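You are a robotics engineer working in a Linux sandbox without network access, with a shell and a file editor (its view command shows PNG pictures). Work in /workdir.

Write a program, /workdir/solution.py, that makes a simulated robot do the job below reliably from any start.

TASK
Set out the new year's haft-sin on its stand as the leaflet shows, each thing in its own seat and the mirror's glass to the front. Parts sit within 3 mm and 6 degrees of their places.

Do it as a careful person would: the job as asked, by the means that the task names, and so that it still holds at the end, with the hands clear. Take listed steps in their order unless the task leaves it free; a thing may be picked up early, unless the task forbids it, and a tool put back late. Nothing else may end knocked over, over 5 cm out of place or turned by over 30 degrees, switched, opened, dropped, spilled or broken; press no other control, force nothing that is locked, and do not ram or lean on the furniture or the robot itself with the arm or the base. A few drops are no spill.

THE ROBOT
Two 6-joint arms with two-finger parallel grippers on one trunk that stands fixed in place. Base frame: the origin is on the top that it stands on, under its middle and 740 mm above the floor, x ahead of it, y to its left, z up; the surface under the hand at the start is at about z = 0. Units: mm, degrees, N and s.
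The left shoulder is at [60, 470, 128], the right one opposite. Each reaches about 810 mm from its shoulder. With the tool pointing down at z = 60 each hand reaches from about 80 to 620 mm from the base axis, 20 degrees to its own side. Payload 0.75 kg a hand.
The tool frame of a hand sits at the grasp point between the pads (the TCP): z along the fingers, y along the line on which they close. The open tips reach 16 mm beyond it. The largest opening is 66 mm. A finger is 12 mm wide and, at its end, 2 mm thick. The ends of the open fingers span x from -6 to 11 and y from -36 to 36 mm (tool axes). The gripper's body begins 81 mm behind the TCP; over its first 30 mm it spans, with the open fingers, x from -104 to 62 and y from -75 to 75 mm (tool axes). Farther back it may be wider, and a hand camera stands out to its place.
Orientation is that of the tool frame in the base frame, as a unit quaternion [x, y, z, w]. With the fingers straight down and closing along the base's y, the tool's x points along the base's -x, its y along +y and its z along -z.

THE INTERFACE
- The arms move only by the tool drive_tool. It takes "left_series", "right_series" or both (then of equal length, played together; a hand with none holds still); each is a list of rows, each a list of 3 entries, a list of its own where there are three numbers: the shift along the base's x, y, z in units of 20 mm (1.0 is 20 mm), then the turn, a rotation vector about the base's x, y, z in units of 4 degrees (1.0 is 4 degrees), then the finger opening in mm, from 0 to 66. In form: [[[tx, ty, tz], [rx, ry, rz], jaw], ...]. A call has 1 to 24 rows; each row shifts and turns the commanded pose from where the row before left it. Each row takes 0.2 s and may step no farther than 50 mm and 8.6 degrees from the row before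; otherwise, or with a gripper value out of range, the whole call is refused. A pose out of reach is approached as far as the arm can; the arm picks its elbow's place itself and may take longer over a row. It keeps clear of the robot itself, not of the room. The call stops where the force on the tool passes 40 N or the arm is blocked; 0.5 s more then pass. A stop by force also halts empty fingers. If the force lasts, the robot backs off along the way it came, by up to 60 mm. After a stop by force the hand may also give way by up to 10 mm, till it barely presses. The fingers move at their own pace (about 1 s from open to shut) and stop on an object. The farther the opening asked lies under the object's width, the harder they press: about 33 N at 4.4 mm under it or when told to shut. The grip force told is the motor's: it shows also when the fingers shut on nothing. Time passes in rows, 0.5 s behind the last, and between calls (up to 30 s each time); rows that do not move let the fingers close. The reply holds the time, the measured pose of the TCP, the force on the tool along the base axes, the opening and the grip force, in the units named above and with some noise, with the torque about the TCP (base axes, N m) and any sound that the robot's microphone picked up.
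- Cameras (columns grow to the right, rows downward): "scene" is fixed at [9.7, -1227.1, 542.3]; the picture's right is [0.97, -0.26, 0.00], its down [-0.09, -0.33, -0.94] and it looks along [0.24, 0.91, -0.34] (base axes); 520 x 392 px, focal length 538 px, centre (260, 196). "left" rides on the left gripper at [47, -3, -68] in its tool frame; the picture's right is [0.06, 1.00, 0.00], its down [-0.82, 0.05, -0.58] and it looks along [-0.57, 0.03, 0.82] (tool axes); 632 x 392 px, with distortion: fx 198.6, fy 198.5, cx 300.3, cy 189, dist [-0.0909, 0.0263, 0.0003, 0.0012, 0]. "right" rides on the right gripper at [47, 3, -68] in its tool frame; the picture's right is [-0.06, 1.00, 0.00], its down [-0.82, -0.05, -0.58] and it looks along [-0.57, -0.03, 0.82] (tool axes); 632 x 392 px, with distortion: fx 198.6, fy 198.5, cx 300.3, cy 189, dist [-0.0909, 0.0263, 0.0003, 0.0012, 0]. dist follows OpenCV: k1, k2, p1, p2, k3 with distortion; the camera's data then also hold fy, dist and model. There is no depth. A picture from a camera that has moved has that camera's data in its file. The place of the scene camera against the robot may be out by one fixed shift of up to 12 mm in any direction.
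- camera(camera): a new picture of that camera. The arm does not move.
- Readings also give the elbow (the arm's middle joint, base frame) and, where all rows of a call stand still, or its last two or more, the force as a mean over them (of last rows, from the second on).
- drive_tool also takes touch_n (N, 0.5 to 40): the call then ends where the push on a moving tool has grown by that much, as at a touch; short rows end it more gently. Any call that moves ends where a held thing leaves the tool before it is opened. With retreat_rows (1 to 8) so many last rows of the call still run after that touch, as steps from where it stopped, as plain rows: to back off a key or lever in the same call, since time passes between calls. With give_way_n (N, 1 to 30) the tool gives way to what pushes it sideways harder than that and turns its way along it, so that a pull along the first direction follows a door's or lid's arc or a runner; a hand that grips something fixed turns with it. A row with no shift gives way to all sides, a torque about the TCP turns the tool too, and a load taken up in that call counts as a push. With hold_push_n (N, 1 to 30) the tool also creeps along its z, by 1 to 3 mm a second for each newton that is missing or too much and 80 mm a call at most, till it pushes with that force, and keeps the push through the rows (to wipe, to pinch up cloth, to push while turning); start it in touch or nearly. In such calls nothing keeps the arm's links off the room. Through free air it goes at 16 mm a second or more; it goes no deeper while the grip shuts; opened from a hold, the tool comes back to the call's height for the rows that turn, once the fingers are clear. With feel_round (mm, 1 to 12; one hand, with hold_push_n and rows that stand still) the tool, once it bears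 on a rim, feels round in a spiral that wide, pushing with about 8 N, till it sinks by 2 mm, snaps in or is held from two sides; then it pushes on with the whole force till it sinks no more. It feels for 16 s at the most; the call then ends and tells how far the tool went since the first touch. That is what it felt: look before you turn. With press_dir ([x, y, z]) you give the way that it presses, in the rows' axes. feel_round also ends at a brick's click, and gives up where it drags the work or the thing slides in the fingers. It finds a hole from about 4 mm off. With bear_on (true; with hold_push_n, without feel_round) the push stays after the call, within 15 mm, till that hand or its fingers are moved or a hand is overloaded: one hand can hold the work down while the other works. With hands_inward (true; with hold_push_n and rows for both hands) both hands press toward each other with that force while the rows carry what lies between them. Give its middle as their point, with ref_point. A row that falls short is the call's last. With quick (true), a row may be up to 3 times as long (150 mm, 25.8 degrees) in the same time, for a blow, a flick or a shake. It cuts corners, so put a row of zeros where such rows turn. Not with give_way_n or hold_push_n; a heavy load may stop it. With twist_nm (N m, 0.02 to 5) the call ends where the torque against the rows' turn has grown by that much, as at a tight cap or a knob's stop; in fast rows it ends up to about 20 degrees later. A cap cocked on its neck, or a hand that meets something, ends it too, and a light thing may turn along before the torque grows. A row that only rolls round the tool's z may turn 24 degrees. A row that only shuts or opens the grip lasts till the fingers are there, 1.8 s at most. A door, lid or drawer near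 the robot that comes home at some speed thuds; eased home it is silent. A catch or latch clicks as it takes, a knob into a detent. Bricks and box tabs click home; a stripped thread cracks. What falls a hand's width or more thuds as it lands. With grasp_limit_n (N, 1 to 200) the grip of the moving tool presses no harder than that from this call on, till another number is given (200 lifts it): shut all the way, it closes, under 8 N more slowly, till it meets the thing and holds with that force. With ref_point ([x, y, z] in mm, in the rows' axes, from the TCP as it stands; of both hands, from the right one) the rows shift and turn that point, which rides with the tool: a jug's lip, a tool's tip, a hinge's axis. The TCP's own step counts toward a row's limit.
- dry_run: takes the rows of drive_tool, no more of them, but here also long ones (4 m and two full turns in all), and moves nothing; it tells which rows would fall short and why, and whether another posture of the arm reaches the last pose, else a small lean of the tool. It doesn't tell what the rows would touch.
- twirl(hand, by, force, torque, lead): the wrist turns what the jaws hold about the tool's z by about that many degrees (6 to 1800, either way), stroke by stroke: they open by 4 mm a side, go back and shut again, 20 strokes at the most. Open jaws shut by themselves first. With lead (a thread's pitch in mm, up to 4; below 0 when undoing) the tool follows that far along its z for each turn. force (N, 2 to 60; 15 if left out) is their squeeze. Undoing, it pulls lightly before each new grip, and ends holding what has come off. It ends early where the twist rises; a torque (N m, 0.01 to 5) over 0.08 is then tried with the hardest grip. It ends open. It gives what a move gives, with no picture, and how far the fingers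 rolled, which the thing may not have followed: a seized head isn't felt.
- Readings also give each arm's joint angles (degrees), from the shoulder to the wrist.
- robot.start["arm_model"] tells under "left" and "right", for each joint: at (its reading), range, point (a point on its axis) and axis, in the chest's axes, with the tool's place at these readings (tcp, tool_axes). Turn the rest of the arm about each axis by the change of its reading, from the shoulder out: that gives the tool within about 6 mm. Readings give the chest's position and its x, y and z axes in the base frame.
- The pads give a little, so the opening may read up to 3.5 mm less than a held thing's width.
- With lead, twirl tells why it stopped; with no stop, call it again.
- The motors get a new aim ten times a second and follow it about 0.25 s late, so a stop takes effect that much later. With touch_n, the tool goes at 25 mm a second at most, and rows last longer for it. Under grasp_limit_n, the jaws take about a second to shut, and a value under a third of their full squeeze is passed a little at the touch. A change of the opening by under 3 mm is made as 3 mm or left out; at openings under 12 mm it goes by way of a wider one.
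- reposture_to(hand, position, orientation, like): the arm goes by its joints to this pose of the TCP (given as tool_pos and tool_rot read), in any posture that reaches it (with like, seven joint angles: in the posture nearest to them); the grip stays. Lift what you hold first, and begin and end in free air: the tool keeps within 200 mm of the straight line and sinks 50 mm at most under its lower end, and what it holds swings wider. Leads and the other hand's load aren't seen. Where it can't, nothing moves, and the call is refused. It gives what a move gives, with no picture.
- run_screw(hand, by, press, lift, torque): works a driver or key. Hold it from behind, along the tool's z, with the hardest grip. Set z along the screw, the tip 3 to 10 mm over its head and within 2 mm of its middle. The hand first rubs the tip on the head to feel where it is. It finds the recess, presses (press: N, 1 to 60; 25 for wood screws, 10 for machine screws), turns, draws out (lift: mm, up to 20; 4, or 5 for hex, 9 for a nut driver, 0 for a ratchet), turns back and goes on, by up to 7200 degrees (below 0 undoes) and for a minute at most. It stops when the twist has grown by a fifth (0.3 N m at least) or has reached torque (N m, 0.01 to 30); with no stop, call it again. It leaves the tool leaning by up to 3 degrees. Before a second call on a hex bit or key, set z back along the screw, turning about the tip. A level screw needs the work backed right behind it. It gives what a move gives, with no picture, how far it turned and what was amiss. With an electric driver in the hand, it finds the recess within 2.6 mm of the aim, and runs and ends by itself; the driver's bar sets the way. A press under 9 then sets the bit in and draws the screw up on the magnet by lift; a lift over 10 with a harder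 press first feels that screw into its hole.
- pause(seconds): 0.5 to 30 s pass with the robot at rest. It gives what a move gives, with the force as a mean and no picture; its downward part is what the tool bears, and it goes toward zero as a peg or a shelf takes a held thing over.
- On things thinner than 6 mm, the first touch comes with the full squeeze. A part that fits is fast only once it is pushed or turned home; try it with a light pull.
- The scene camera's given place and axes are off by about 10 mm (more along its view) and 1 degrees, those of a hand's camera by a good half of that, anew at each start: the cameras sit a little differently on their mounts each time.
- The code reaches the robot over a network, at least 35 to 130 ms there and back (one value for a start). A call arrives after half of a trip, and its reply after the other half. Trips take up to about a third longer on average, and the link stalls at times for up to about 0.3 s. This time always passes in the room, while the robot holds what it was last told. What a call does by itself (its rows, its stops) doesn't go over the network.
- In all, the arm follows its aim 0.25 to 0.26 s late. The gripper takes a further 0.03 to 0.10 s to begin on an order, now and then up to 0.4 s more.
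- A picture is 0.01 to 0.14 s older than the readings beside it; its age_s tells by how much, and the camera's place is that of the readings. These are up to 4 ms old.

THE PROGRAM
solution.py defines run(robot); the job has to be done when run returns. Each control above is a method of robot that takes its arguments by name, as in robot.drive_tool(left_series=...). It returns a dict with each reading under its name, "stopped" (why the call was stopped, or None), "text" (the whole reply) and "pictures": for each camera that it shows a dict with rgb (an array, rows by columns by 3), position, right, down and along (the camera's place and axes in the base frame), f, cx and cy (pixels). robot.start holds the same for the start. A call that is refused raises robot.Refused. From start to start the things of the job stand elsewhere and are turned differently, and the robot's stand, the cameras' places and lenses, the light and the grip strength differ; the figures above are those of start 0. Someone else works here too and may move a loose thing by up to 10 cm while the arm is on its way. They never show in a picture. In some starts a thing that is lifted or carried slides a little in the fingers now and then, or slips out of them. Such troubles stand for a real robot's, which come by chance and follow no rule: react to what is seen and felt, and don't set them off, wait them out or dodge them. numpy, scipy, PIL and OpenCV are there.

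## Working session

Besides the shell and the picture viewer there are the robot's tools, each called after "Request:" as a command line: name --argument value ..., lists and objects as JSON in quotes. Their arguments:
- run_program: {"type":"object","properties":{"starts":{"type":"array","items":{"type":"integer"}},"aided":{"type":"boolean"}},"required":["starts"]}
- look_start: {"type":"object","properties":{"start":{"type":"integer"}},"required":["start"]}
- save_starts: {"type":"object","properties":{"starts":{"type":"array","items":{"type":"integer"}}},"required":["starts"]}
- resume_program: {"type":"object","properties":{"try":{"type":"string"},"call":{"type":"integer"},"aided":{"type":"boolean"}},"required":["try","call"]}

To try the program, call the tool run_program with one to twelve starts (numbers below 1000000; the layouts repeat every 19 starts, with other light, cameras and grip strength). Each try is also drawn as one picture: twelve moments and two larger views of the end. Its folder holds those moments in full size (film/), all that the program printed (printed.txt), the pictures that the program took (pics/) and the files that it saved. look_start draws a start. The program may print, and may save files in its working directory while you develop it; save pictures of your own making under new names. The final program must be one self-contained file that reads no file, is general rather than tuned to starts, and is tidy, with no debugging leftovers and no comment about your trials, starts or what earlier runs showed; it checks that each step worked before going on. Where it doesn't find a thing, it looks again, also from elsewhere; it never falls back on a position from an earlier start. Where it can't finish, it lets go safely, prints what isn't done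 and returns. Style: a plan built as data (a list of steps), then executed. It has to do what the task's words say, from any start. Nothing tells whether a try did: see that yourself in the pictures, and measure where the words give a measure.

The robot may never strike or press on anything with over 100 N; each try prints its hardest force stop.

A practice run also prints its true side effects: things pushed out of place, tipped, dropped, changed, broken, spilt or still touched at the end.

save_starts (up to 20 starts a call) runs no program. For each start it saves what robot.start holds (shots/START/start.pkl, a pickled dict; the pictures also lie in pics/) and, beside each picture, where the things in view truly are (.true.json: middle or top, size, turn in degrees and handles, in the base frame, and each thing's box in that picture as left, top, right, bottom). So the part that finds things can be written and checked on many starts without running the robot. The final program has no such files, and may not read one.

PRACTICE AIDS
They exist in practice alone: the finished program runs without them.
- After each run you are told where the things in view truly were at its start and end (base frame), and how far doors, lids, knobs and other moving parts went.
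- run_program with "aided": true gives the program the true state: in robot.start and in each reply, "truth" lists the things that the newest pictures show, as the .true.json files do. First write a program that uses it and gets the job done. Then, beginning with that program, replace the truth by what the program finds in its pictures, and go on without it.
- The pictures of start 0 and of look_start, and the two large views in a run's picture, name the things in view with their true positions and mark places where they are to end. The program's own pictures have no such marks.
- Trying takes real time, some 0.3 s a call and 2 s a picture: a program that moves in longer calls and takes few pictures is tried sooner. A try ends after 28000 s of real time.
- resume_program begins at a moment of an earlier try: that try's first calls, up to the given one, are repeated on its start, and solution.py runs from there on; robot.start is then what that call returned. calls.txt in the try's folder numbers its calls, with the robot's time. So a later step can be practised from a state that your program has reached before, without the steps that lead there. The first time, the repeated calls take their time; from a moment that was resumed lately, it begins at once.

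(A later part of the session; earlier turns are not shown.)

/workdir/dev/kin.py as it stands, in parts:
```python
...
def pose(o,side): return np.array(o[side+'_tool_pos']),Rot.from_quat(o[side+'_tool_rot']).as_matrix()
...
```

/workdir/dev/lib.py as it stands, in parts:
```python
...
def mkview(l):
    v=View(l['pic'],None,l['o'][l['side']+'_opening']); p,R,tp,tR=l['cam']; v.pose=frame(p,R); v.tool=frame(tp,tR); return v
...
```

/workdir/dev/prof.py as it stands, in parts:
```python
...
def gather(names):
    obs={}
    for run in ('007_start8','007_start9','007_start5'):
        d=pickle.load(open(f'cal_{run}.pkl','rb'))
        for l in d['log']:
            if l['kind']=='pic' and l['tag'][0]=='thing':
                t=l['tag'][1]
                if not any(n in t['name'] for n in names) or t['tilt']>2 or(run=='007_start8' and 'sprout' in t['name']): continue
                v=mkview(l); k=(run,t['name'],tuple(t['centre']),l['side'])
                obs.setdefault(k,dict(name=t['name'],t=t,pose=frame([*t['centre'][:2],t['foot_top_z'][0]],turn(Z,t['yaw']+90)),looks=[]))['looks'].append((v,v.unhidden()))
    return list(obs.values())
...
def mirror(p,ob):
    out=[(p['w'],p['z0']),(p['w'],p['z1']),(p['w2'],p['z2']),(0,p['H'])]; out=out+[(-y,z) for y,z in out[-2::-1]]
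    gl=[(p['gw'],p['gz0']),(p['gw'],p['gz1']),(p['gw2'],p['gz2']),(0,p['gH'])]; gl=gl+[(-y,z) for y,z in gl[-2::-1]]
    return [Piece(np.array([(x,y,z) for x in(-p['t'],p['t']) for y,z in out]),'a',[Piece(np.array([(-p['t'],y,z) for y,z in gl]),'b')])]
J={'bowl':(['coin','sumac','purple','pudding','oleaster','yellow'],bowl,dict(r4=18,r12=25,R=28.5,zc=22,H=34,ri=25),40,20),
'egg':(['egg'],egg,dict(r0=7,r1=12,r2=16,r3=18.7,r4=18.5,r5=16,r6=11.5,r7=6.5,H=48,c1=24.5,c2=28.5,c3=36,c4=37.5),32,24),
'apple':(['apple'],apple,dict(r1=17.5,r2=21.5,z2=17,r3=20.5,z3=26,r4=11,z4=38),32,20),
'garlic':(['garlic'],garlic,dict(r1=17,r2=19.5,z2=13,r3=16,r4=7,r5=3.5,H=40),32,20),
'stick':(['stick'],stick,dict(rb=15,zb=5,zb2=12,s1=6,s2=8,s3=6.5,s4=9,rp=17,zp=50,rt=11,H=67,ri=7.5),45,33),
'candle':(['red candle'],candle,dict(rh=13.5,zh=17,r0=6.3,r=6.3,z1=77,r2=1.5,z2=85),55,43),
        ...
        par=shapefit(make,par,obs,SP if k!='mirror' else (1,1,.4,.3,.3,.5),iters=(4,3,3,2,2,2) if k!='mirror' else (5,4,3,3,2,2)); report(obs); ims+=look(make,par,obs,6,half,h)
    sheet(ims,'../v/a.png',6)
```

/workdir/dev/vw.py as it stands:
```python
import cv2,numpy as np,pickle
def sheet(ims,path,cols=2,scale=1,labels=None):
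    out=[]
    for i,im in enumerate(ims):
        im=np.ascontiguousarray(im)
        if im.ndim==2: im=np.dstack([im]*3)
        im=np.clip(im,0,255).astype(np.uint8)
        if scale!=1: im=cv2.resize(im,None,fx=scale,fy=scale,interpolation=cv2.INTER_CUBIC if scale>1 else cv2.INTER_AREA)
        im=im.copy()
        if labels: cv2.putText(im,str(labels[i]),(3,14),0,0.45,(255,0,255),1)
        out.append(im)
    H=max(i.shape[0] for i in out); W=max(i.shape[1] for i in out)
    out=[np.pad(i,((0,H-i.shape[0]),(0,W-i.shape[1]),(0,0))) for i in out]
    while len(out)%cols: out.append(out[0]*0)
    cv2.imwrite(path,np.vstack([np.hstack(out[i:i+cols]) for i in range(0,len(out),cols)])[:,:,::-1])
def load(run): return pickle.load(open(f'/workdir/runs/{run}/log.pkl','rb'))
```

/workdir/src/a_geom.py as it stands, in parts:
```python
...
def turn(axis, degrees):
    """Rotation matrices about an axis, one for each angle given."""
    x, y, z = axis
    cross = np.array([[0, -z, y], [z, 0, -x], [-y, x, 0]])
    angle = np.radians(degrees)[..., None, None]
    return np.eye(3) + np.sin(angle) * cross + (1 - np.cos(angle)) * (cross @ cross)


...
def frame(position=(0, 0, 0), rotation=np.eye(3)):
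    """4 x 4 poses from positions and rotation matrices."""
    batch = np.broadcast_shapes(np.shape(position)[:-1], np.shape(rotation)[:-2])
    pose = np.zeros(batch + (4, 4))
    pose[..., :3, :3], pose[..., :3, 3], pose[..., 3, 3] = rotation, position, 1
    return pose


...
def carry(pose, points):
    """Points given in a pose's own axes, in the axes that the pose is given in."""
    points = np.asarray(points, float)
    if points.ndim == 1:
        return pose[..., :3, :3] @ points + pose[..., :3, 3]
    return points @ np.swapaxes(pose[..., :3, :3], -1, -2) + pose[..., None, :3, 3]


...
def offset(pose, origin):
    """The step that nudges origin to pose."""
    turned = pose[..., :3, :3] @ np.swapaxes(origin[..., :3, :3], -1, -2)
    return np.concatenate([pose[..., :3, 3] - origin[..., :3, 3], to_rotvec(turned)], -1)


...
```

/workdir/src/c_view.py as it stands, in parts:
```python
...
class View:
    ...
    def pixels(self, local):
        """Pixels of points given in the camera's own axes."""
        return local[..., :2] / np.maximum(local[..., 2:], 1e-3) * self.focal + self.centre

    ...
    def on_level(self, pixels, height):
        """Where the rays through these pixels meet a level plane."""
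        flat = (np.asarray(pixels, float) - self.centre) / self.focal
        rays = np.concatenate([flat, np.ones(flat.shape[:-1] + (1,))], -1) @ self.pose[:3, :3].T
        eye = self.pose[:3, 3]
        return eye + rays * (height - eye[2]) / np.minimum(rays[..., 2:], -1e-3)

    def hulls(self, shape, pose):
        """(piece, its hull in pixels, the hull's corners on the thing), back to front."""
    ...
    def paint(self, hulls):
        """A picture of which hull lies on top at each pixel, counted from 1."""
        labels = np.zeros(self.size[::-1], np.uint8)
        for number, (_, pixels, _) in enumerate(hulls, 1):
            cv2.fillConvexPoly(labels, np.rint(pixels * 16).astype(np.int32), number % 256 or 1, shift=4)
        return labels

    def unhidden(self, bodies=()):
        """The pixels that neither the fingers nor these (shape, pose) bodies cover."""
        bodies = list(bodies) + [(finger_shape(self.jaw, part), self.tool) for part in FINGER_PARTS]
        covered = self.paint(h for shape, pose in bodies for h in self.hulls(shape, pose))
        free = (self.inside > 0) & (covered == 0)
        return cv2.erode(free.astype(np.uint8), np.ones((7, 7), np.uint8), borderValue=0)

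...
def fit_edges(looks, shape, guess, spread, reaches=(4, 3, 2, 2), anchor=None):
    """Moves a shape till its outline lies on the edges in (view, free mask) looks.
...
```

View /workdir/v/a.png

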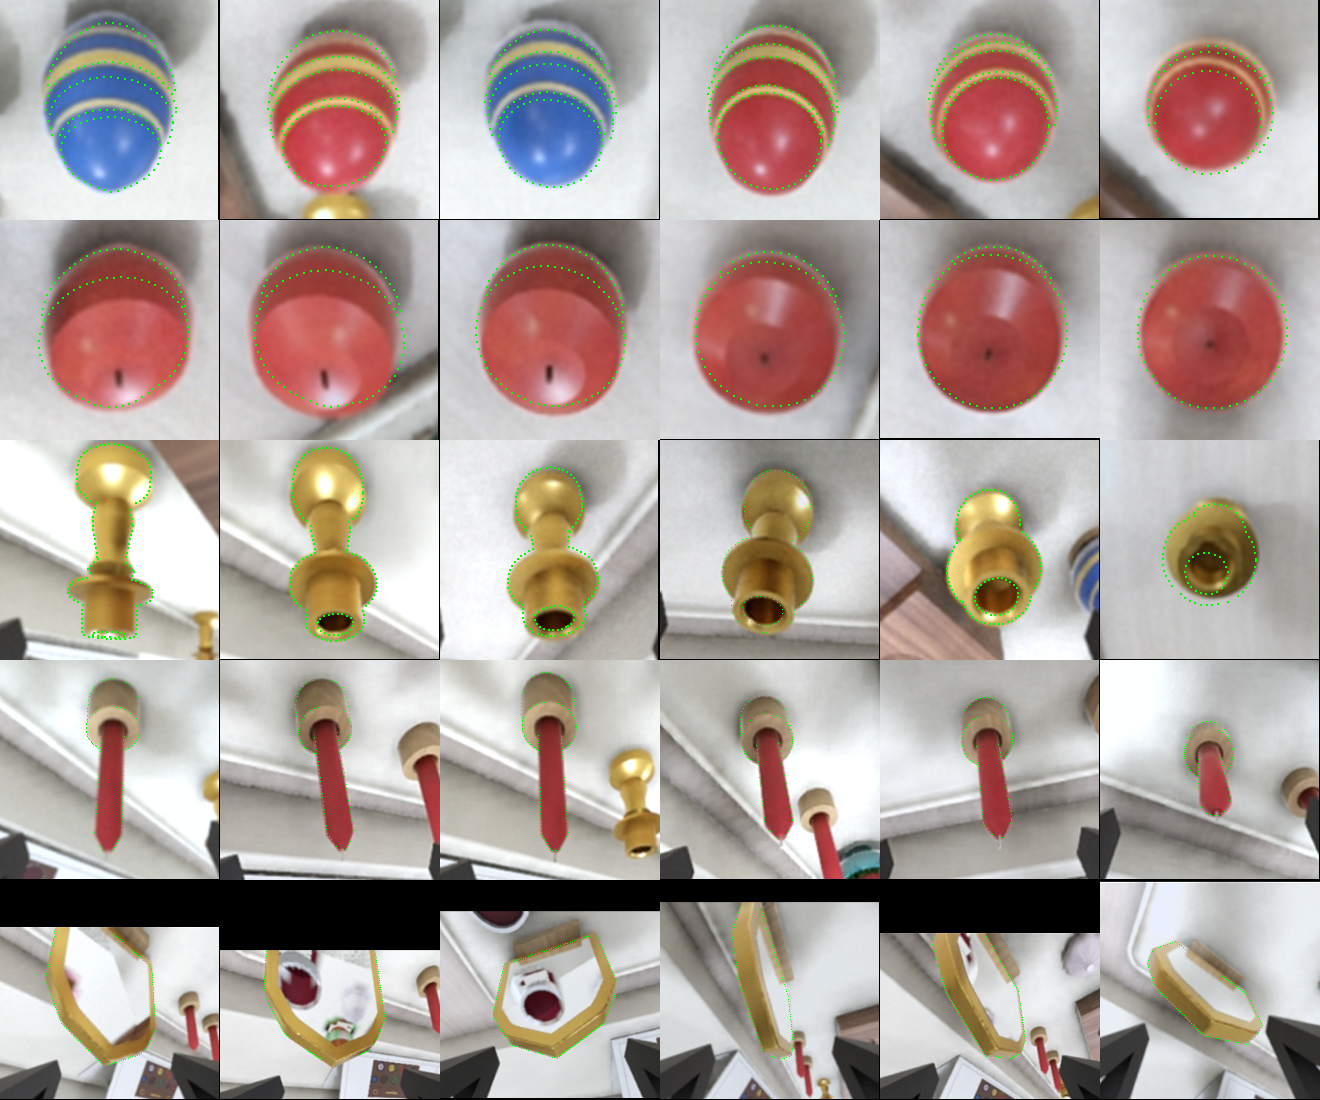

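```bash
cd /workdir/dev && sed -i 's/for y,z in gl\]),/for y,z in gl[::-1]]),/; s/z3=26,r4=11,z4=38/z3=31,r4=11,z4=38/; s/r2=21.5,z2=17,r3=20.5/r2=21.3,z2=19,r3=19.5/' prof.py && cat > chk.py <<'EOF'
from prof import *
P={'bowl':dict(r4=18,r12=24.54,R=28.11,zc=21.2,H=34.3,ri=24.89),'stick':dict(rb=14.95,zb=5.4,zb2=12.2,s1=7,s2=8.2,s3=5.7,s4=9.2,rp=16.9,zp=51.2,rt=11,H=66.8,ri=7),'egg':dict(r0=7,r1=11.33,r2=15.65,r3=18.46,r4=18.82,r5=16.54,r6=13.25,r7=7.35,H=49,c1=25.5,c2=29.1,c3=36.5,c4=38.1)}
rows=[]
for k,par in P.items():
    names,make,_,_,_=J[k]
    for run in ('007_start8','007_start9','007_start5'):
        d=pickle.load(open(f'cal_{run}.pkl','rb'))
        for l in d['log']:
            if l['kind']=='pic' and l['tag'][0]=='thing':
                t=l['tag'][1]
                if not any(n in t['name'] for n in names) or t['tilt']>2: continue
                v=mkview(l); g=frame([*t['centre'][:2],t['foot_top_z'][0]]); f=fit_edges([(v,v.unhidden())],make(par,None),g,(5,5,5,.1,.1,.01),(6,5,4,3,2,2))
                rows.append((run,l['side'],t['name'],tuple(t['centre'][:2]),offset(f.pose,g)[:3],f.share))
from itertools import groupby
rows.sort(key=lambda r:r[:4])
for k,g in groupby(rows,key=lambda r:r[:4]):
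    g=list(g); print(k[0][4:],k[1][0],k[2][:12].ljust(12),[int(a) for a in k[3]],' '.join('%s %.2f'%(r[4].round(1),r[5]) for r in g))
EOF
python chk.py
```

```text
start5 l blue coin bo [248, 330] [ 0.6 -0.2  0.5] 0.98 [ 0.6 -0.   0.9] 0.98 [0.5 0.3 0.2] 0.99 [ 0.9 -0.2  0. ] 1.00
start5 l blue wooden  [339, 326] [0.  0.5 2.3] 0.80 [0.4 1.4 1.9] 0.85 [-0.7  1.1  1.1] 0.82 [-1.2  0.3  2. ] 0.88
start5 l brass candle [485, 135] [ 1.  -0.2  0.7] 0.67 [0.6 0.2 1.7] 0.70 [1.  0.1 1.1] 0.76 [0.2 0.3 1.3] 0.66
start5 l brass candle [533, 390] [0.2 0.2 1.9] 0.64 [0.2 0.  2.1] 0.66 [0.2 0.3 1.9] 0.70 [0.1 0.2 2.1] 0.64
start5 l red wooden e [367, 424] [-0.2  0.2  2.8] 0.76 [-0.1  1.3  2.2] 0.84 [-0.8  0.7  1.1] 0.80 [-1.  -0.3  2.3] 0.82
start5 l small yellow [290, 427] [0.6 0.3 0.8] 0.98 [0.9 0.  0.9] 0.99 [0.3 0.5 0.9] 0.99 [0.9 0.2 0.5] 0.98
start5 r brass candle [485, 135] [-0.8  1.4 -1.4] 0.61
start5 r green oleast [370, -358] [-0.5 -0.2 -1. ] 0.98 [-0.1  0.2 -0.9] 0.94 [-0.1  0.6 -1.3] 0.79 [-0.8 -0.3 -1.5] 0.98
start5 r pink pudding [383, -199] [-0.4 -0.4 -0.9] 0.97 [-0.4 -0.1 -0.9] 0.87 [-0.5  0.4 -1. ] 0.80 [-0.6 -0.4 -1.4] 0.82
start5 r small purple [136, -160] [-0.9  0.3  1.6] 0.98 [-1.3  0.9  1.7] 0.95 [-1.4  0.9  1. ] 0.79 [-0.8 -0.2  1.3] 0.88
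start5 r white sumac  [109, 28] [-1.3  0.1  1.9] 0.95 [ 0.5  2.9 -4.1] 0.60 [-0.8  5.5 -3.5] 0.57 [-2.6  2.4 -4.8] 0.58
start8 l blue coin bo [158, 331] [-0.3 -1.4 -7.4] 0.64 [-1.9 -3.4 -6.6] 0.63 [ 1.6 -2.3 -5.7] 0.62 [-0.6 -0.9 -7.4] 0.58
start8 l blue wooden  [301, 339] [-0.1 -0.7 -4.2] 0.59 [-1.6 -1.5 -2.5] 0.50 [ 0.8 -1.8 -1.4] 0.53 [-0.3 -0.3 -1.1] 0.48
start8 l brass candle [443, 463] [-3.9  1.4  6.7] 0.48 [-1.5  0.1  0.3] 0.41 [-2.4  0.4 -1.4] 0.70 [-2.9  1.6 -0.9] 0.84
start8 l brass candle [512, 7] [-0.9  0.2 -1.7] 0.77
start8 l red wooden e [337, 223] [-2.2  1.   1.3] 0.76 [-1.9  0.1  0.2] 0.49 [-0.9 -1.1 -0.5] 0.51 [-1.9  0.8  1.7] 0.84
start8 r brass candle [512, 7] [ 0.3 -0.3 -0.1] 0.74
start8 r green oleast [355, -215] [ 0.2 -0.1  0.1] 0.99 [0.5 0.1 0.7] 0.99 [ 0.6 -0.3  0.5] 0.99 [ 0.1 -0.3  0.3] 0.98
start8 r pink pudding [246, -211] [ 0.1 -0.1  0.7] 0.99 [0.1 0.1 1. ] 0.93 [ 0.2 -0.6  1. ] 0.93 [ 0.2 -0.4  1. ] 0.99
start8 r white sumac  [445, -299] [ 0.2 -0.2 -0. ] 0.98 [ 0.5 -0.3  0.1] 0.98 [ 0.6 -0.4  0.5] 0.98 [ 0.2 -0.2  0. ] 0.97
start9 l blue coin bo [431, 406] [0.6 0.5 1.7] 0.97 [ 3.3 -1.8 -3.6] 0.59 [0.6 1.3 1.6] 0.97 [1.1 0.3 1.3] 0.90
start9 l blue wooden  [440, 195] [-0.   0.5  3.4] 0.78 [0.2 1.3 3.3] 0.82 [-0.7  0.8  2.4] 0.82 [0.5 0.2 2.5] 0.78
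start9 l brass candle [389, 162] [0.6 0.3 1.5] 0.62 [ 0.5 -0.2  1.9] 0.73 [1.3 1.  0.6] 0.69 [0.8 0.2 0.6] 0.66
start9 l brass candle [515, 172] [ 0.7 -0.1  2. ] 0.60 [ 0.8 -0.2  2.4] 0.72 [1.6 0.3 2.1] 0.68 [0.8 1.1 2. ] 0.70
start9 l red wooden e [314, 171] [0.1 0.9 1.8] 0.77 [0.4 1.4 1.7] 0.80 [-0.3  1.4  1.4] 0.79 [0.1 0.5 2. ] 0.81
start9 l small yellow [233, 276] [0.6 0.6 0.9] 0.96 [ 0.6 -0.   1.1] 0.91 [1.  1.2 0.5] 0.90 [0.6 0.7 0.6] 0.93
start9 r green oleast [306, -463] [1.2 0.4 1. ] 1.00 [1.2 0.3 0.6] 0.98 [ 3.7  1.6 -5.1] 0.63 [1.7 0.4 0.7] 0.97
start9 r pink pudding [270, -259] [0.6 0.1 0.5] 0.99 [ 0.5 -0.  -0. ] 0.97 [ 0.7 -1.1  0.1] 0.90 [ 1.  -0.3  0.3] 0.98
start9 r white sumac  [238, -348] [0.8 0.1 0.3] 0.95 [ 0.4 -0.1  0.3] 0.95 [ 0.8 -0.   0.5] 0.98 [0.8 0.3 0.3] 1.00
```

```bash
cd /workdir/dev && python - <<'EOF'
import pickle,numpy as np
d=pickle.load(open('cal_007_start9.pkl','rb'))
s=d['start']; print(s.keys()); 
import pprint; pprint.pprint(s['arm_model']['left'],width=200,compact=True)
print({k:(v if k!='rgb' else v.shape) for k,v in s['pictures']['left'].items()})
m=[l for l in d['log'] if l['kind']=='move'][5]['o']; print({k:v for k,v in m.items() if k not in('truth',)})
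EOF
sed -i "s/for run in ('007_start8','007_start9','007_start5'):/for run in ('007_start8','007_start9','007_start5'):/; s/if not any(n in t\['name'\] for n in names) or t\['tilt'\]>2 or(run=='007_start8' and 'sprout' in t\['name'\]): continue/if not any(n in t['name'] for n in names) or t['tilt']>2 or(run=='007_start8' and l['side']=='left'): continue/" prof.py; sed -i 's/^SP=.*/SP=(1,1,1,.3,.3,.01)/' prof.py; python prof.py bowl egg apple garlic stick mirror
```

```text
dict_keys(['stopped', 'text', 't', 'left_tool_pos', 'left_tool_rot', 'left_wrist_force', 'left_wrist_torque', 'left_opening', 'left_finger_force', 'left_joint angles', 'left_elbow', 'right_tool_pos', 'right_tool_rot', 'right_wrist_force', 'right_wrist_torque', 'right_opening', 'right_finger_force', 'right_joint angles', 'right_elbow', 'chest position', 'chest axes', 'truth', 'pictures', 'arm_model'])
{'at': [-18.22, 1.7, 0.01, 89.29, -0.06, 91.3, -18.02],
 'axis': [[0.0, 0.0, -1.0], [-0.3127, 0.9499, 0.0], [0.0, 0.0, 0.0], [-0.3127, 0.9499, 0.0], [-0.9497, -0.3126, 0.0173], [-0.3127, 0.9499, 0.0011], [0.0384, 0.0115, 0.9992]],
 'point': [[60.0, 470.0, -48.0], [60.0, 470.0, 0.0], [60.0, 470.0, 0.0], [125.0, 491.4, 298.1], [314.9, 553.9, 294.7], [409.9, 585.2, 292.9], [405.9, 584.0, 188.3]],
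 'range': [[-175.0, 175.0], [-104.0, 70.0], [0.0, 0.0], [2.0, 178.0], [-175.0, 175.0], [-105.0, 126.0], [-175.0, 175.0]],
 'slides': [False, False, False, False, False, False, False],
 'tcp': [402.3, 582.9, 93.3],
 'tool_axes': [[-0.9993, -0.0042, 0.0377], [-0.0046, 0.9999, -0.0114], [-0.0376, -0.0115, -0.9992]]}
{'position': array([358.5, 581.2, 292.3]), 'right': array([-0.0644,  0.9979, -0.0118]), 'down': array([0.8372, 0.0605, 0.5434]), 'along': array([ 0.543 ,  0.0252, -0.8393]), 'f': 198.6, 'cx': 300.3, 'cy': 189.0, 'fy': 198.5, 'dist': array([-0.0909,  0.0263,  0.0003,  0.0012,  0.    ]), 'model': 'radial', 'age_s': 0.045, 'rgb': (392, 632, 3)}
{'stopped': None, 'text': "t: 20.3\nleft_tool_pos: [328.6, 400.4, 186.1]\nleft_tool_rot: [0.565, 0.825, -0.002, -0.007]\nleft_wrist_force: [-0.3, -0.6, 0.0]\nleft_mean force: [0.14, -0.17, 0.31]\nleft_wrist_torque: [0.01, -0.07, 0.03]\nleft_opening: 65.7\nleft_finger_force: 0.1\nleft_joint angles: [14.5, -14.2, 0.0, 113.4, 0.0, 81.6, -54.3]\nleft_elbow: [44.9, 474.1, 433.0]\nright_tool_pos: [302.0, -419.2, 262.1]\nright_tool_rot: [-0.001, 1.0, 0.0, 0.0]\nright_wrist_force: [2.4, 1.6, 1.6]\nright_mean force: [2.48, 1.43, 1.15]\nright_wrist_torque: [-0.01, -0.03, -0.06]\nright_opening: 66.1\nright_finger_force: 0.0\nright_joint angles: [11.9, -20.8, 0.0, 104.7, 0.0, 96.2, 11.7]\nright_elbow: [10.2, -480.0, 430.1]\nleft joints allow a turn about the tool's z of: [120.0, -230.0]\nchest position: [-0.0, -0.1, 128.0]\nchest axes: [[1.0, 0.0, 0.0], [0.0, 1.0, 0.0], [0.0, 0.0, 1.0]]", 't': 20.3, 'left_tool_pos': [328.6, 400.4, 186.1], 'left_tool_rot': [0.565, 0.825, -0.002, -0.007], 'left_wrist_force': [-0.3, -0.6, 0.0], 'left_mean force': [0.14, -0.17, 0.31], 'left_wrist_torque': [0.01, -0.07, 0.03], 'left_opening': 65.7, 'left_finger_force':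 0.1, 'left_joint angles': [14.5, -14.2, 0.0, 113.4, 0.0, 81.6, -54.3], 'left_elbow': [44.9, 474.1, 433.0], 'right_tool_pos': [302.0, -419.2, 262.1], 'right_tool_rot': [-0.001, 1.0, 0.0, 0.0], 'right_wrist_force': [2.4, 1.6, 1.6], 'right_mean force': [2.48, 1.43, 1.15], 'right_wrist_torque': [-0.01, -0.03, -0.06], 'right_opening': 66.1, 'right_finger_force': 0.0, 'right_joint angles': [11.9, -20.8, 0.0, 104.7, 0.0, 96.2, 11.7], 'right_elbow': [10.2, -480.0, 430.1], "left joints allow a turn about the tool's z of": [120.0, -230.0], 'chest position': [-0.0, -0.1, 128.0], 'chest axes': [[1.0, 0.0, 0.0], [0.0, 1.0, 0.0], [0.0, 0.0, 1.0]]}
bowl
share 0.82 med 0.33 r4=18.00(3.0) r12=24.60(0.1) R=28.11(0.0) zc=21.05(0.3) H=34.37(0.2) ri=24.89(0.0)
  n 14 mean [ 0.27  0.11  0.17 -0.    0.02  0.  ] sd [0.68 0.29 0.71 0.13 0.17 0.  ]
egg
share 0.76 med 0.40 r0=7.00(3.0) r1=11.51(0.4) r2=15.92(0.2) r3=18.70(0.1) r4=18.85(0.2) r5=16.56(0.2) r6=13.82(0.2) r7=6.50(3.0) H=48.00(3.0) c1=25.21(0.4) c2=28.90(0.3) c3=36.45(0.3) c4=38.46(0.3)
  n 4 mean [ 0.59  0.26  0.33  0.04 -0.03 -0.  ] sd [0.1  0.13 0.64 0.05 0.02 0.  ]
apple
share 0.83 med 0.38 r1=17.56(0.3) r2=20.88(0.1) z2=19.42(0.8) r3=18.98(0.0) z3=33.08(0.6) r4=11.00(3.0) z4=38.00(3.0)
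  n 2 mean [ 0.57  0.73  0.03  0.03 -0.02 -0.  ] sd [0.34 0.29 0.18 0.07 0.01 0.  ]
garlic
share 0.55 med 0.79 r1=16.28(0.3) r2=19.66(0.1) z2=14.37(0.6) r3=17.75(0.2) r4=6.97(3.0) r5=3.91(0.9) H=40.04(1.3)
  n 3 mean [-0.04 -0.2   0.1  -0.01 -0.01 -0.  ] sd [0.28 0.22 0.45 0.01 0.01 0.  ]
stick
share 0.55 med 0.78 rb=15.01(0.1) zb=5.13(0.5) zb2=12.98(1.7) s1=7.07(0.6) s2=8.13(0.1) s3=5.68(0.3) s4=9.20(0.4) rp=16.93(0.0) zp=51.19(0.2) rt=11.09(0.1) H=66.14(0.2) ri=6.86(0.1)
  n 6 mean [ 0.15  0.12  0.85 -0.03 -0.09  0.  ] sd [0.58 0.3  0.79 0.11 0.09 0.  ]
mirror
share 0.84 med 0.36 w=49.13(0.1) z0=22.71(0.4) z1=100.78(0.4) w2=35.30(0.2) z2=127.96(0.3) H=149.80(0.3) t=5.89(0.0) gw=41.27(0.1) gz0=23.28(0.4) gz1=96.66(0.4) gw2=29.46(0.2) gz2=120.04(0.3) gH=138.73(0.3)
  n 3 mean [-0.09 -0.18 -0.02  0.01 -0.19 -0.22] sd [0.5  0.43 0.93 0.09 0.03 0.13]
```

```bash
cd /workdir && cat > src/b_shape.py <<'EOF'
# -------------------------------------------------------------------- shapes

@dataclass(eq=False)
class Piece:
    """A convex part of a thing, or a flat patch (decal) on such a part."""
    points: np.ndarray
    colour: str
    decals: list = field(default_factory=list)
    dark: bool = False      # it looks darker than whatever lies round it
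    crisp: bool = True      # its border with the thing's other pieces shows
    floor: float = -np.inf  # its outline is only true above this height

    def faces(self, eye):
        a, b, c = self.points[np.arange(3) * len(self.points) // 3]
        return np.cross(b - a, c - a) @ (eye - a) > 0


def ring(radius, z, x=0.0, y=0.0, count=40):
    angles = np.arange(count) * 2 * np.pi / count
    return np.c_[x + radius * np.cos(angles), y + radius * np.sin(angles), np.full(count, z)]


def lathed(colour, *profile, at=(0, 0), decals=(), **looks):
    """A piece turned about an upright axis through (radius, height) points."""
    return Piece(np.vstack([ring(*point, *at) for point in profile]), colour, list(decals), **looks)


def polygon(*corners):
    """Points along a polygon's sides, close enough together to be cut off behind a camera."""
    corners = np.array(corners, float)
    return np.vstack([np.linspace(a, b, int(length(b - a) / 10) + 1, endpoint=False)
                      for a, b in zip(corners, np.roll(corners, -1, 0))])


def rectangle(x0, x1, y0, y1, z):
    return polygon((x0, y0, z), (x1, y0, z), (x1, y1, z), (x0, y1, z))


def block(colour, x0, x1, y0, y1, z0, z1, decals=(), **looks):
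    top = rectangle(x0, x1, y0, y1, z1)
    return Piece(np.vstack([rectangle(x0, x1, y0, y1, z0), top]), colour,
                 [Piece(top, colour), *decals], **looks)


def finger_shape(jaw, sections):
    """Both fingers from (z, x from, x to, inner y, outer y) cuts, y beyond the opening."""
    points = np.array([(x, jaw / 2 + y, z) for z, x0, x1, y0, y1 in sections
                       for x in (x0, x1) for y in (y0, y1)])
    return [Piece(points * [1, side, 1], "finger", dark=True, floor=sections[-1][0] + 2)
            for side in (1, -1)]


def bowl_shape(glaze, filling, *heap):
    rim = [Piece(ring(28.1, 34.2), glaze), Piece(ring(24.9, 34.2), filling)]
    return [lathed("any", (18, 5), (24.6, 13), (28.1, 21), (28.1, 34.2), decals=rim), *heap]


def egg_shape(paint):
    heights, radii = [0, 4, 10, 17, 25, 33, 40, 45, 48], [7, 11.5, 15.9, 18.7, 18.9, 16.6, 13, 7.5, 2]
    cuts = [0, 25, 28.7, 36.2, 38.2, 48]
    return [lathed(colour, *[(np.interp(z, heights, radii), z)
                             for z in [low, high] + [z for z in heights if low < z < high]])
            for colour, low, high in zip([paint, "gold"] * 3, cuts, cuts[1:])]


def arch(x, *corners):
    """The corners of a pointed arch that faces the front, from its (y, z) corners on one side."""
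    return np.array([(x, -y, z) for y, z in corners] + [(x, y, z) for y, z in corners[-2::-1]])


def mirror_shape():
    rim = [(49.3, 19), (49.3, 100.5), (35.3, 128), (0, 149.8)]
    glass = arch(-5.8, (41.3, 26), (41.3, 96.7), (29.5, 120), (0, 138.7))
    return [Piece(np.vstack([arch(x, *rim) for x in (-5.8, 5.8)]), "gold",
                  [Piece(glass, "any", floor=30)], floor=24)]


def stand_shape():
    def hole(outline):
        return Piece(outline, "wood", dark=True)

    board = [hole(ring(SEAT_RADIUS, BOARD_TOP, x, y)) for x, ys in BOWL_ROWS for y in ys]
    step = [hole(ring(SEAT_RADIUS, STEP_TOP, BACK_ROW, side * STICK_Y)) for side in (1, -1)]
    slot = hole(rectangle(BACK_ROW - 4.1, BACK_ROW + 4.1, -25.3, 25.3, STEP_TOP))
    cups = [lathed("gold", (8, 25), (20.2, 38), (20.2, 39.7), at=(0, side * CUP_Y), floor=36)
            for side in (1, -1)]
    return [block("wood", -108, 108, -168, 168, TRAY_TOP, BOARD_TOP, board, dark=True, floor=10),
            block("wood", 44.1, 108, -168, 168, BOARD_TOP, STEP_TOP, step + [slot], dark=True), *cups]


FINGERTIP = [(14.7, -1.0, 8.8, 0, 1.7), (-20, -13.9, 15.6, 3.6, 17.5)]
FINGER_PARTS = [[FINGERTIP[0], (-36, -19.8, 19, 5.2, 25)],
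                [(-32, -19, 19, 4.8, 25), (-45, -24, 26, 5, 45), (-75, -34, 26, 6, 50)]]

# The stand, in its own axes: origin on the table under its middle, x to its back.
TRAY_TOP, BOARD_TOP, STEP_TOP = 6.0, 23.7, 41.5
FRONT_ROW, MIDDLE_ROW, BACK_ROW = -73.9, -3.9, 76.1
BOWL_ROWS = [(FRONT_ROW, (-114, -38, 38, 114)), (MIDDLE_ROW, (-76, 0, 76))]
SEAT_RADIUS, STICK_Y, CUP_Y = 16.4, 122.1, 142.0
STAND = stand_shape()

SHAPES = {
    "coin bowl": bowl_shape("blue", "gold"),
    "sumac bowl": bowl_shape("white", "wine"),
    "purple bowl": bowl_shape("purple", "purple"),
    "yellow bowl": bowl_shape("gold", "gold"),
    "pudding bowl": bowl_shape("pink", "brown"),
    "oleaster bowl": bowl_shape("green", "brown"),
    "sprout bowl": bowl_shape("teal", "grass", lathed("grass", (22, 35), (24, 56), floor=np.inf)),
    "red egg": egg_shape("red"),
    "blue egg": egg_shape("blue"),
    "apple": [lathed("red", (9, 0), (17.6, 8), (20.9, 19), (19, 32.5)), lathed("red", (19, 32.5), (10, 38))],
    "garlic": [lathed("lilac", (10, 0), (16.3, 6), (19.7, 14.4), (17.7, 22), (7, 29)),
               lathed("lilac", (7, 29), (3.9, 40), crisp=False)],
    "candlestick": [lathed("gold", (15, 0), (15, 5.2), (7, 13), crisp=False),
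                    lathed("gold", (7, 13), (8.1, 22), (5.7, 36), crisp=False),
                    lathed("gold", (6, 37), (9.2, 41), (6, 46), crisp=False),
                    lathed("gold", (16.9, 49.2), (16.9, 51.2), crisp=False),
                    lathed("gold", (11.1, 51.2), (11.1, 66.5), crisp=False,
                           decals=[Piece(ring(6.9, 66.5), "any", dark=True)])],
    "candle": [lathed("red", (5.9, 0), (6.2, 77.5), (2.4, 85.3))],
    "mirror": mirror_shape(),
}


EOF
cd dev && cat > colst.py <<'EOF'
from lib import *
NM={'blue coin bowl':'coin bowl','white sumac bowl':'sumac bowl','small purple bowl':'purple bowl','small yellow bowl':'yellow bowl','pink pudding bowl':'pudding bowl','green oleaster bowl':'oleaster bowl','teal sprout bowl':'sprout bowl','red wooden egg':'red egg','blue wooden egg':'blue egg','small red apple':'apple','garlic bulb':'garlic','brass candlestick':'candlestick','red candle':'candle','arched mirror':'mirror'}
def tpose(t): return frame([*t['centre'][:2],t['foot_top_z'][0]],turn(Z,t['yaw']+90))
if __name__=='__main__':
  S={}
  for run in ['007_start8','007_start9','007_start5','004_start0','004_start1','004_start4','004_start9']:
    d=pickle.load(open(f'cal_{run}.pkl','rb'))
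    for l in d['log'][::1]:
        if l['kind']!='pic' or not l.get('truth') or l['tag'][0]=='jaw': continue
        if run[2]=='4' and np.random.rand()<.7: continue
        v=mkview(l); free=v.unhidden(); hsv=cv2.cvtColor(v.rgb,cv2.COLOR_RGB2HSV)
        ex=np.log(v.rgb[...,0]*v.rgb[...,2]/v.rgb[...,1]**2)/2; br=np.log(v.rgb[...,2]/v.rgb[...,0]); F=np.dstack([hsv,ex,br])
        bodies=[(STAND,frame([336,d['y0'],0]),'stand')]+[(SHAPES[NM[t['name']]],tpose(t),NM[t['name']]) for t in l['truth'] if t['name'] in NM and t['tilt']<2]
        bodies[1:]=sorted(bodies[1:],key=lambda b:-length(b[1][:3,3]-v.pose[:3,3]))
        H=[(n,h) for s,p,n in bodies for h in v.hulls(s,p)]; lab=v.paint(h for n,h in H)
        for i,(n,h) in enumerate(H,1):
            m=((lab==i)&(free>0)).astype(np.uint8); m=cv2.erode(m,np.ones((3,3),np.uint8))>0
            if m.sum()>3: a=F[m]; S.setdefault((n,h[0].colour),[]).append(a[np.random.randint(len(a),size=40)])
        g=np.argwhere((cv2.dilate(lab,np.ones((9,9)))==0)&(free>0))[::200,::-1]; P=v.on_level(g,3)
        tray=(abs(P[:,0]-380)<165)&(abs(P[:,1]-d['y0'])<370); tab=((abs(P[:,0]-380)>185)|(abs(P[:,1]-d['y0'])>390))&(P[:,0]>60)&(P[:,0]<540)&(abs(P[:,1])<560)
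        S.setdefault(('tray',''),[]).append(F[g[tray,1],g[tray,0]]); S.setdefault(('table',''),[]).append(F[g[tab,1],g[tab,0]])
  for k in sorted(S):
    a=np.vstack(S[k]); c=np.degrees(np.angle(np.exp(1j*np.radians(a[:,0])).mean())); a[:,0]=(a[:,0]-c+180)%360-180+c
    q=np.percentile(a,[5,25,50,75,95],axis=0)
    print(('%s/%s'%k).ljust(20),'H',q[:,0].round().astype(int),'S',q[:,1],'V',q[:,2], *(['ex',(q[:,3]*100).round(),'br',(q[:,4]*100).round()] if k[0] in('garlic','tray','table','sumac bowl') else []))
EOF
time python colst.py
```

```text
apple/red            H [-4  1  3  5  7] S [0.25 0.44 0.53 0.6  0.65] V [0.51 0.7  0.84 1.02 1.14]
blue egg/blue        H [-145 -142 -140 -138 -105] S [0.06 0.21 0.45 0.58 0.64] V [0.48 0.66 0.82 0.97 1.14]
blue egg/gold        H [ 43  48  52 205 222] S [0.03 0.1  0.18 0.29 0.53] V [0.61 0.76 0.85 0.92 1.03]
candle/red           H [-4 -2  0 13 37] S [0.29 0.4  0.59 0.64 0.68] V [0.55 0.71 0.78 0.84 0.94]
candlestick/any      H [21 30 36 40 43] S [0.38 0.56 0.73 0.9  0.96] V [0.19 0.32 0.45 0.61 0.83]
candlestick/gold     H [33 39 41 43 46] S [0.22 0.44 0.55 0.62 0.73] V [0.61 0.74 0.83 0.9  1.07]
coin bowl/any        H [-155 -134 -130 -124  -74] S [0.02 0.08 0.17 0.29 0.39] V [0.36 0.53 0.64 0.75 0.96]
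coin bowl/blue       H [-141 -135 -133 -131 -120] S [0.04 0.23 0.34 0.43 0.58] V [0.64 0.8  0.91 0.99 1.23]
coin bowl/gold       H [-119   35   42   47   61] S [0.07 0.2  0.36 0.52 0.66] V [0.44 0.61 0.73 0.91 1.18]
garlic/lilac         H [-123 -111 -102  -78   22] S [0.03 0.04 0.06 0.07 0.2 ] V [0.58 0.85 1.01 1.07 1.16] ex [1. 2. 3. 4. 5.] br [-22.   1.   4.   5.   6.]
mirror/any           H [-338 -287 -175 -145  -28] S [0.01 0.02 0.03 0.07 0.3 ] V [0.55 0.94 1.03 1.15 1.23]
mirror/gold          H [38 41 42 43 45] S [0.3  0.45 0.53 0.58 0.64] V [0.66 0.8  0.87 0.95 1.05]
oleaster bowl/any    H [ 48  98 107 113 121] S [0.04 0.11 0.2  0.27 0.42] V [0.35 0.53 0.63 0.74 0.95]
oleaster bowl/brown  H [ 9 13 14 26 87] S [0.26 0.39 0.47 0.53 0.62] V [0.25 0.41 0.52 0.68 0.85]
oleaster bowl/green  H [120 127 132 135 143] S [0.12 0.21 0.26 0.31 0.37] V [0.61 0.79 0.87 0.93 1.  ]
pudding bowl/any     H [-13  -7  -3   3  16] S [0.04 0.1  0.15 0.18 0.24] V [0.51 0.76 0.85 0.93 1.06]
pudding bowl/brown   H [-13   7  15  22  50] S [0.1  0.19 0.31 0.41 0.51] V [0.45 0.57 0.64 0.79 1.01]
pudding bowl/pink    H [-90 -42 -34 -29 -18] S [0.07 0.1  0.13 0.15 0.19] V [0.87 1.04 1.13 1.18 1.24]
purple bowl/any      H [-88 -81 -74 -61 -20] S [0.02 0.08 0.15 0.23 0.29] V [0.34 0.54 0.61 0.7  0.93]
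purple bowl/purple   H [-106  -95  -91  -89  -82] S [0.1  0.27 0.39 0.57 0.66] V [0.36 0.43 0.63 0.83 1.  ]
red egg/gold         H [ 9 28 35 39 46] S [0.29 0.42 0.45 0.48 0.63] V [0.76 0.85 0.93 1.01 1.1 ]
red egg/red          H [-6 -2  6 15 24] S [0.24 0.45 0.56 0.62 0.68] V [0.55 0.72 0.83 0.93 1.05]
sprout bowl/any      H [ 98 175 183 186 191] S [0.03 0.1  0.2  0.29 0.39] V [0.39 0.57 0.67 0.76 0.92]
sprout bowl/grass    H [ 10  82 102 138 187] S [0.08 0.32 0.47 0.6  0.72] V [0.2  0.33 0.43 0.57 0.89]
sprout bowl/teal     H [-200 -172 -170 -167 -158] S [0.07 0.25 0.37 0.47 0.59] V [0.47 0.72 0.83 0.93 1.14]
stand/gold           H [27 36 40 42 46] S [0.3  0.49 0.6  0.71 0.85] V [0.43 0.69 0.8  0.93 1.14]
stand/wood           H [-7 16 19 21 25] S [0.08 0.23 0.3  0.42 0.63] V [0.23 0.39 0.58 0.73 0.89]
sumac bowl/any       H [ 17  45  83 151 210] S [0.01 0.01 0.02 0.03 0.07] V [0.55 0.8  0.91 0.98 1.1 ] ex [-2. -1. -1. -0.  1.] br [-7. -3. -1.  1.  2.]
sumac bowl/white     H [-156 -148 -144 -139 -130] S [0.04 0.06 0.07 0.09 0.11] V [0.92 1.11 1.23 1.32 1.4 ] ex [-0.  0.  1.  1.  2.] br [ 3.  6.  8.  9. 11.]
sumac bowl/wine      H [-41 -19 -16 -14 -10] S [0.07 0.23 0.33 0.39 0.46] V [0.35 0.51 0.59 0.65 0.82] ex [ 5. 17. 27. 33. 39.] br [-45. -35. -28. -18.  -2.]
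table/               H [-153 -114  -41   11   45] S [0.   0.01 0.01 0.02 0.06] V [0.68 0.97 1.04 1.09 1.16] ex [-0.  0.  0.  1.  2.] br [-4. -1. -0.  1.  4.]
tray/                H [ 39 131 176 198 220] S [0.01 0.01 0.02 0.03 0.08] V [0.78 1.02 1.12 1.18 1.26] ex [-2. -1. -1. -0.  0.] br [-5.  0.  1.  2.  6.]
yellow bowl/any      H [38 42 44 46 49] S [0.09 0.23 0.36 0.44 0.51] V [0.46 0.74 0.84 0.92 1.03]
yellow bowl/gold     H [41 45 46 49 59] S [0.12 0.33 0.47 0.63 0.75] V [0.63 0.76 0.86 1.09 1.22]
real	0m18.142s
user	0m18.730s
sys	0m0.823s
```

```bash
cd /workdir && df -h . | tail -1; du -sh runs; ls runs/007_start9 runs/007_start9/pics | head -20; head -5 runs/007_start9/calls.txt; cd dev; cat > ledge.py <<'EOF'
from lib import *
d=pickle.load(open('cal_004_start0.pkl','rb'))
L=[l for l in d['log'] if l['kind']=='pic' and l['tag'][0]=='stand']
V=[mkview(l) for l in L]
# median of views on the plane y = const and on levels
def warp(P):
    out=[]
    for v in V:
        loc=carry(inverse(v.pose),P.reshape(-1,3)); uv=v.pixels(loc).reshape(P.shape[:2]+(2,)).astype(np.float32)
        ok=(cv2.remap(v.unhidden(),uv,None,cv2.INTER_NEAREST)>0)&(loc[:,2]>20).reshape(P.shape[:2])
        im=cv2.remap(v.rgb,uv,None,cv2.INTER_LINEAR); im[~ok]=np.nan; out.append(im)
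    with warnings.catch_warnings():
        warnings.simplefilter('ignore'); return np.nan_to_num(np.nanmedian(out,0))
def grid(im,a0,b0,res,fa,fb):
    im=(im*200).clip(0,255).astype(np.uint8)
    for a in range(-1000,1000,100):
        c=int((a-a0)/res*fa); r=int((a-b0)/res*fb)
        if 0<=c<im.shape[1]: im[::4,c]=(0,255,0); cv2.putText(im,str(a),(c,10),0,.35,(0,0,255),1)
        if 0<=r<im.shape[0]: im[r,::4]=(0,255,0); cv2.putText(im,str(a),(0,r),0,.35,(0,0,255),1)
    return im
xs=np.arange(450,850,1.); zs=np.arange(400,-20,-1.)
ims=[grid(warp(np.stack(np.broadcast_arrays(xs[None,:],float(y),zs[:,None]),-1)),450,400,1,1,-1) for y in (10,300)]
xs=np.arange(-150,450,1.5); ys=np.arange(620,-620,-3.)
ims.append(grid(warp(np.stack(np.broadcast_arrays(np.arange(-150,700,3.)[None,:],ys[:,None],0.),-1)),-150,620,3,1,-1))
sheet(ims,'../v/a.png',3)
EOF
python ledge.py
```

```text
/dev/vda        252G  2.6G   79G   4% /
699M	runs
runs/007_start9:
calls.txt
film
film.png
log.pkl
pics
printed.txt
solution.py

runs/007_start9/pics:
000_left.json
000_left.png
000_right.json
000_right.png
000_scene.json
000_scene.png
006_scene.json
006_scene.png
009_scene.json
009_scene.png
1 2.4 s drive_tool
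2 4.2 s drive_tool
3 5.3 s reposture_to
4 7.1 s drive_tool
5 7.2 s camera
```

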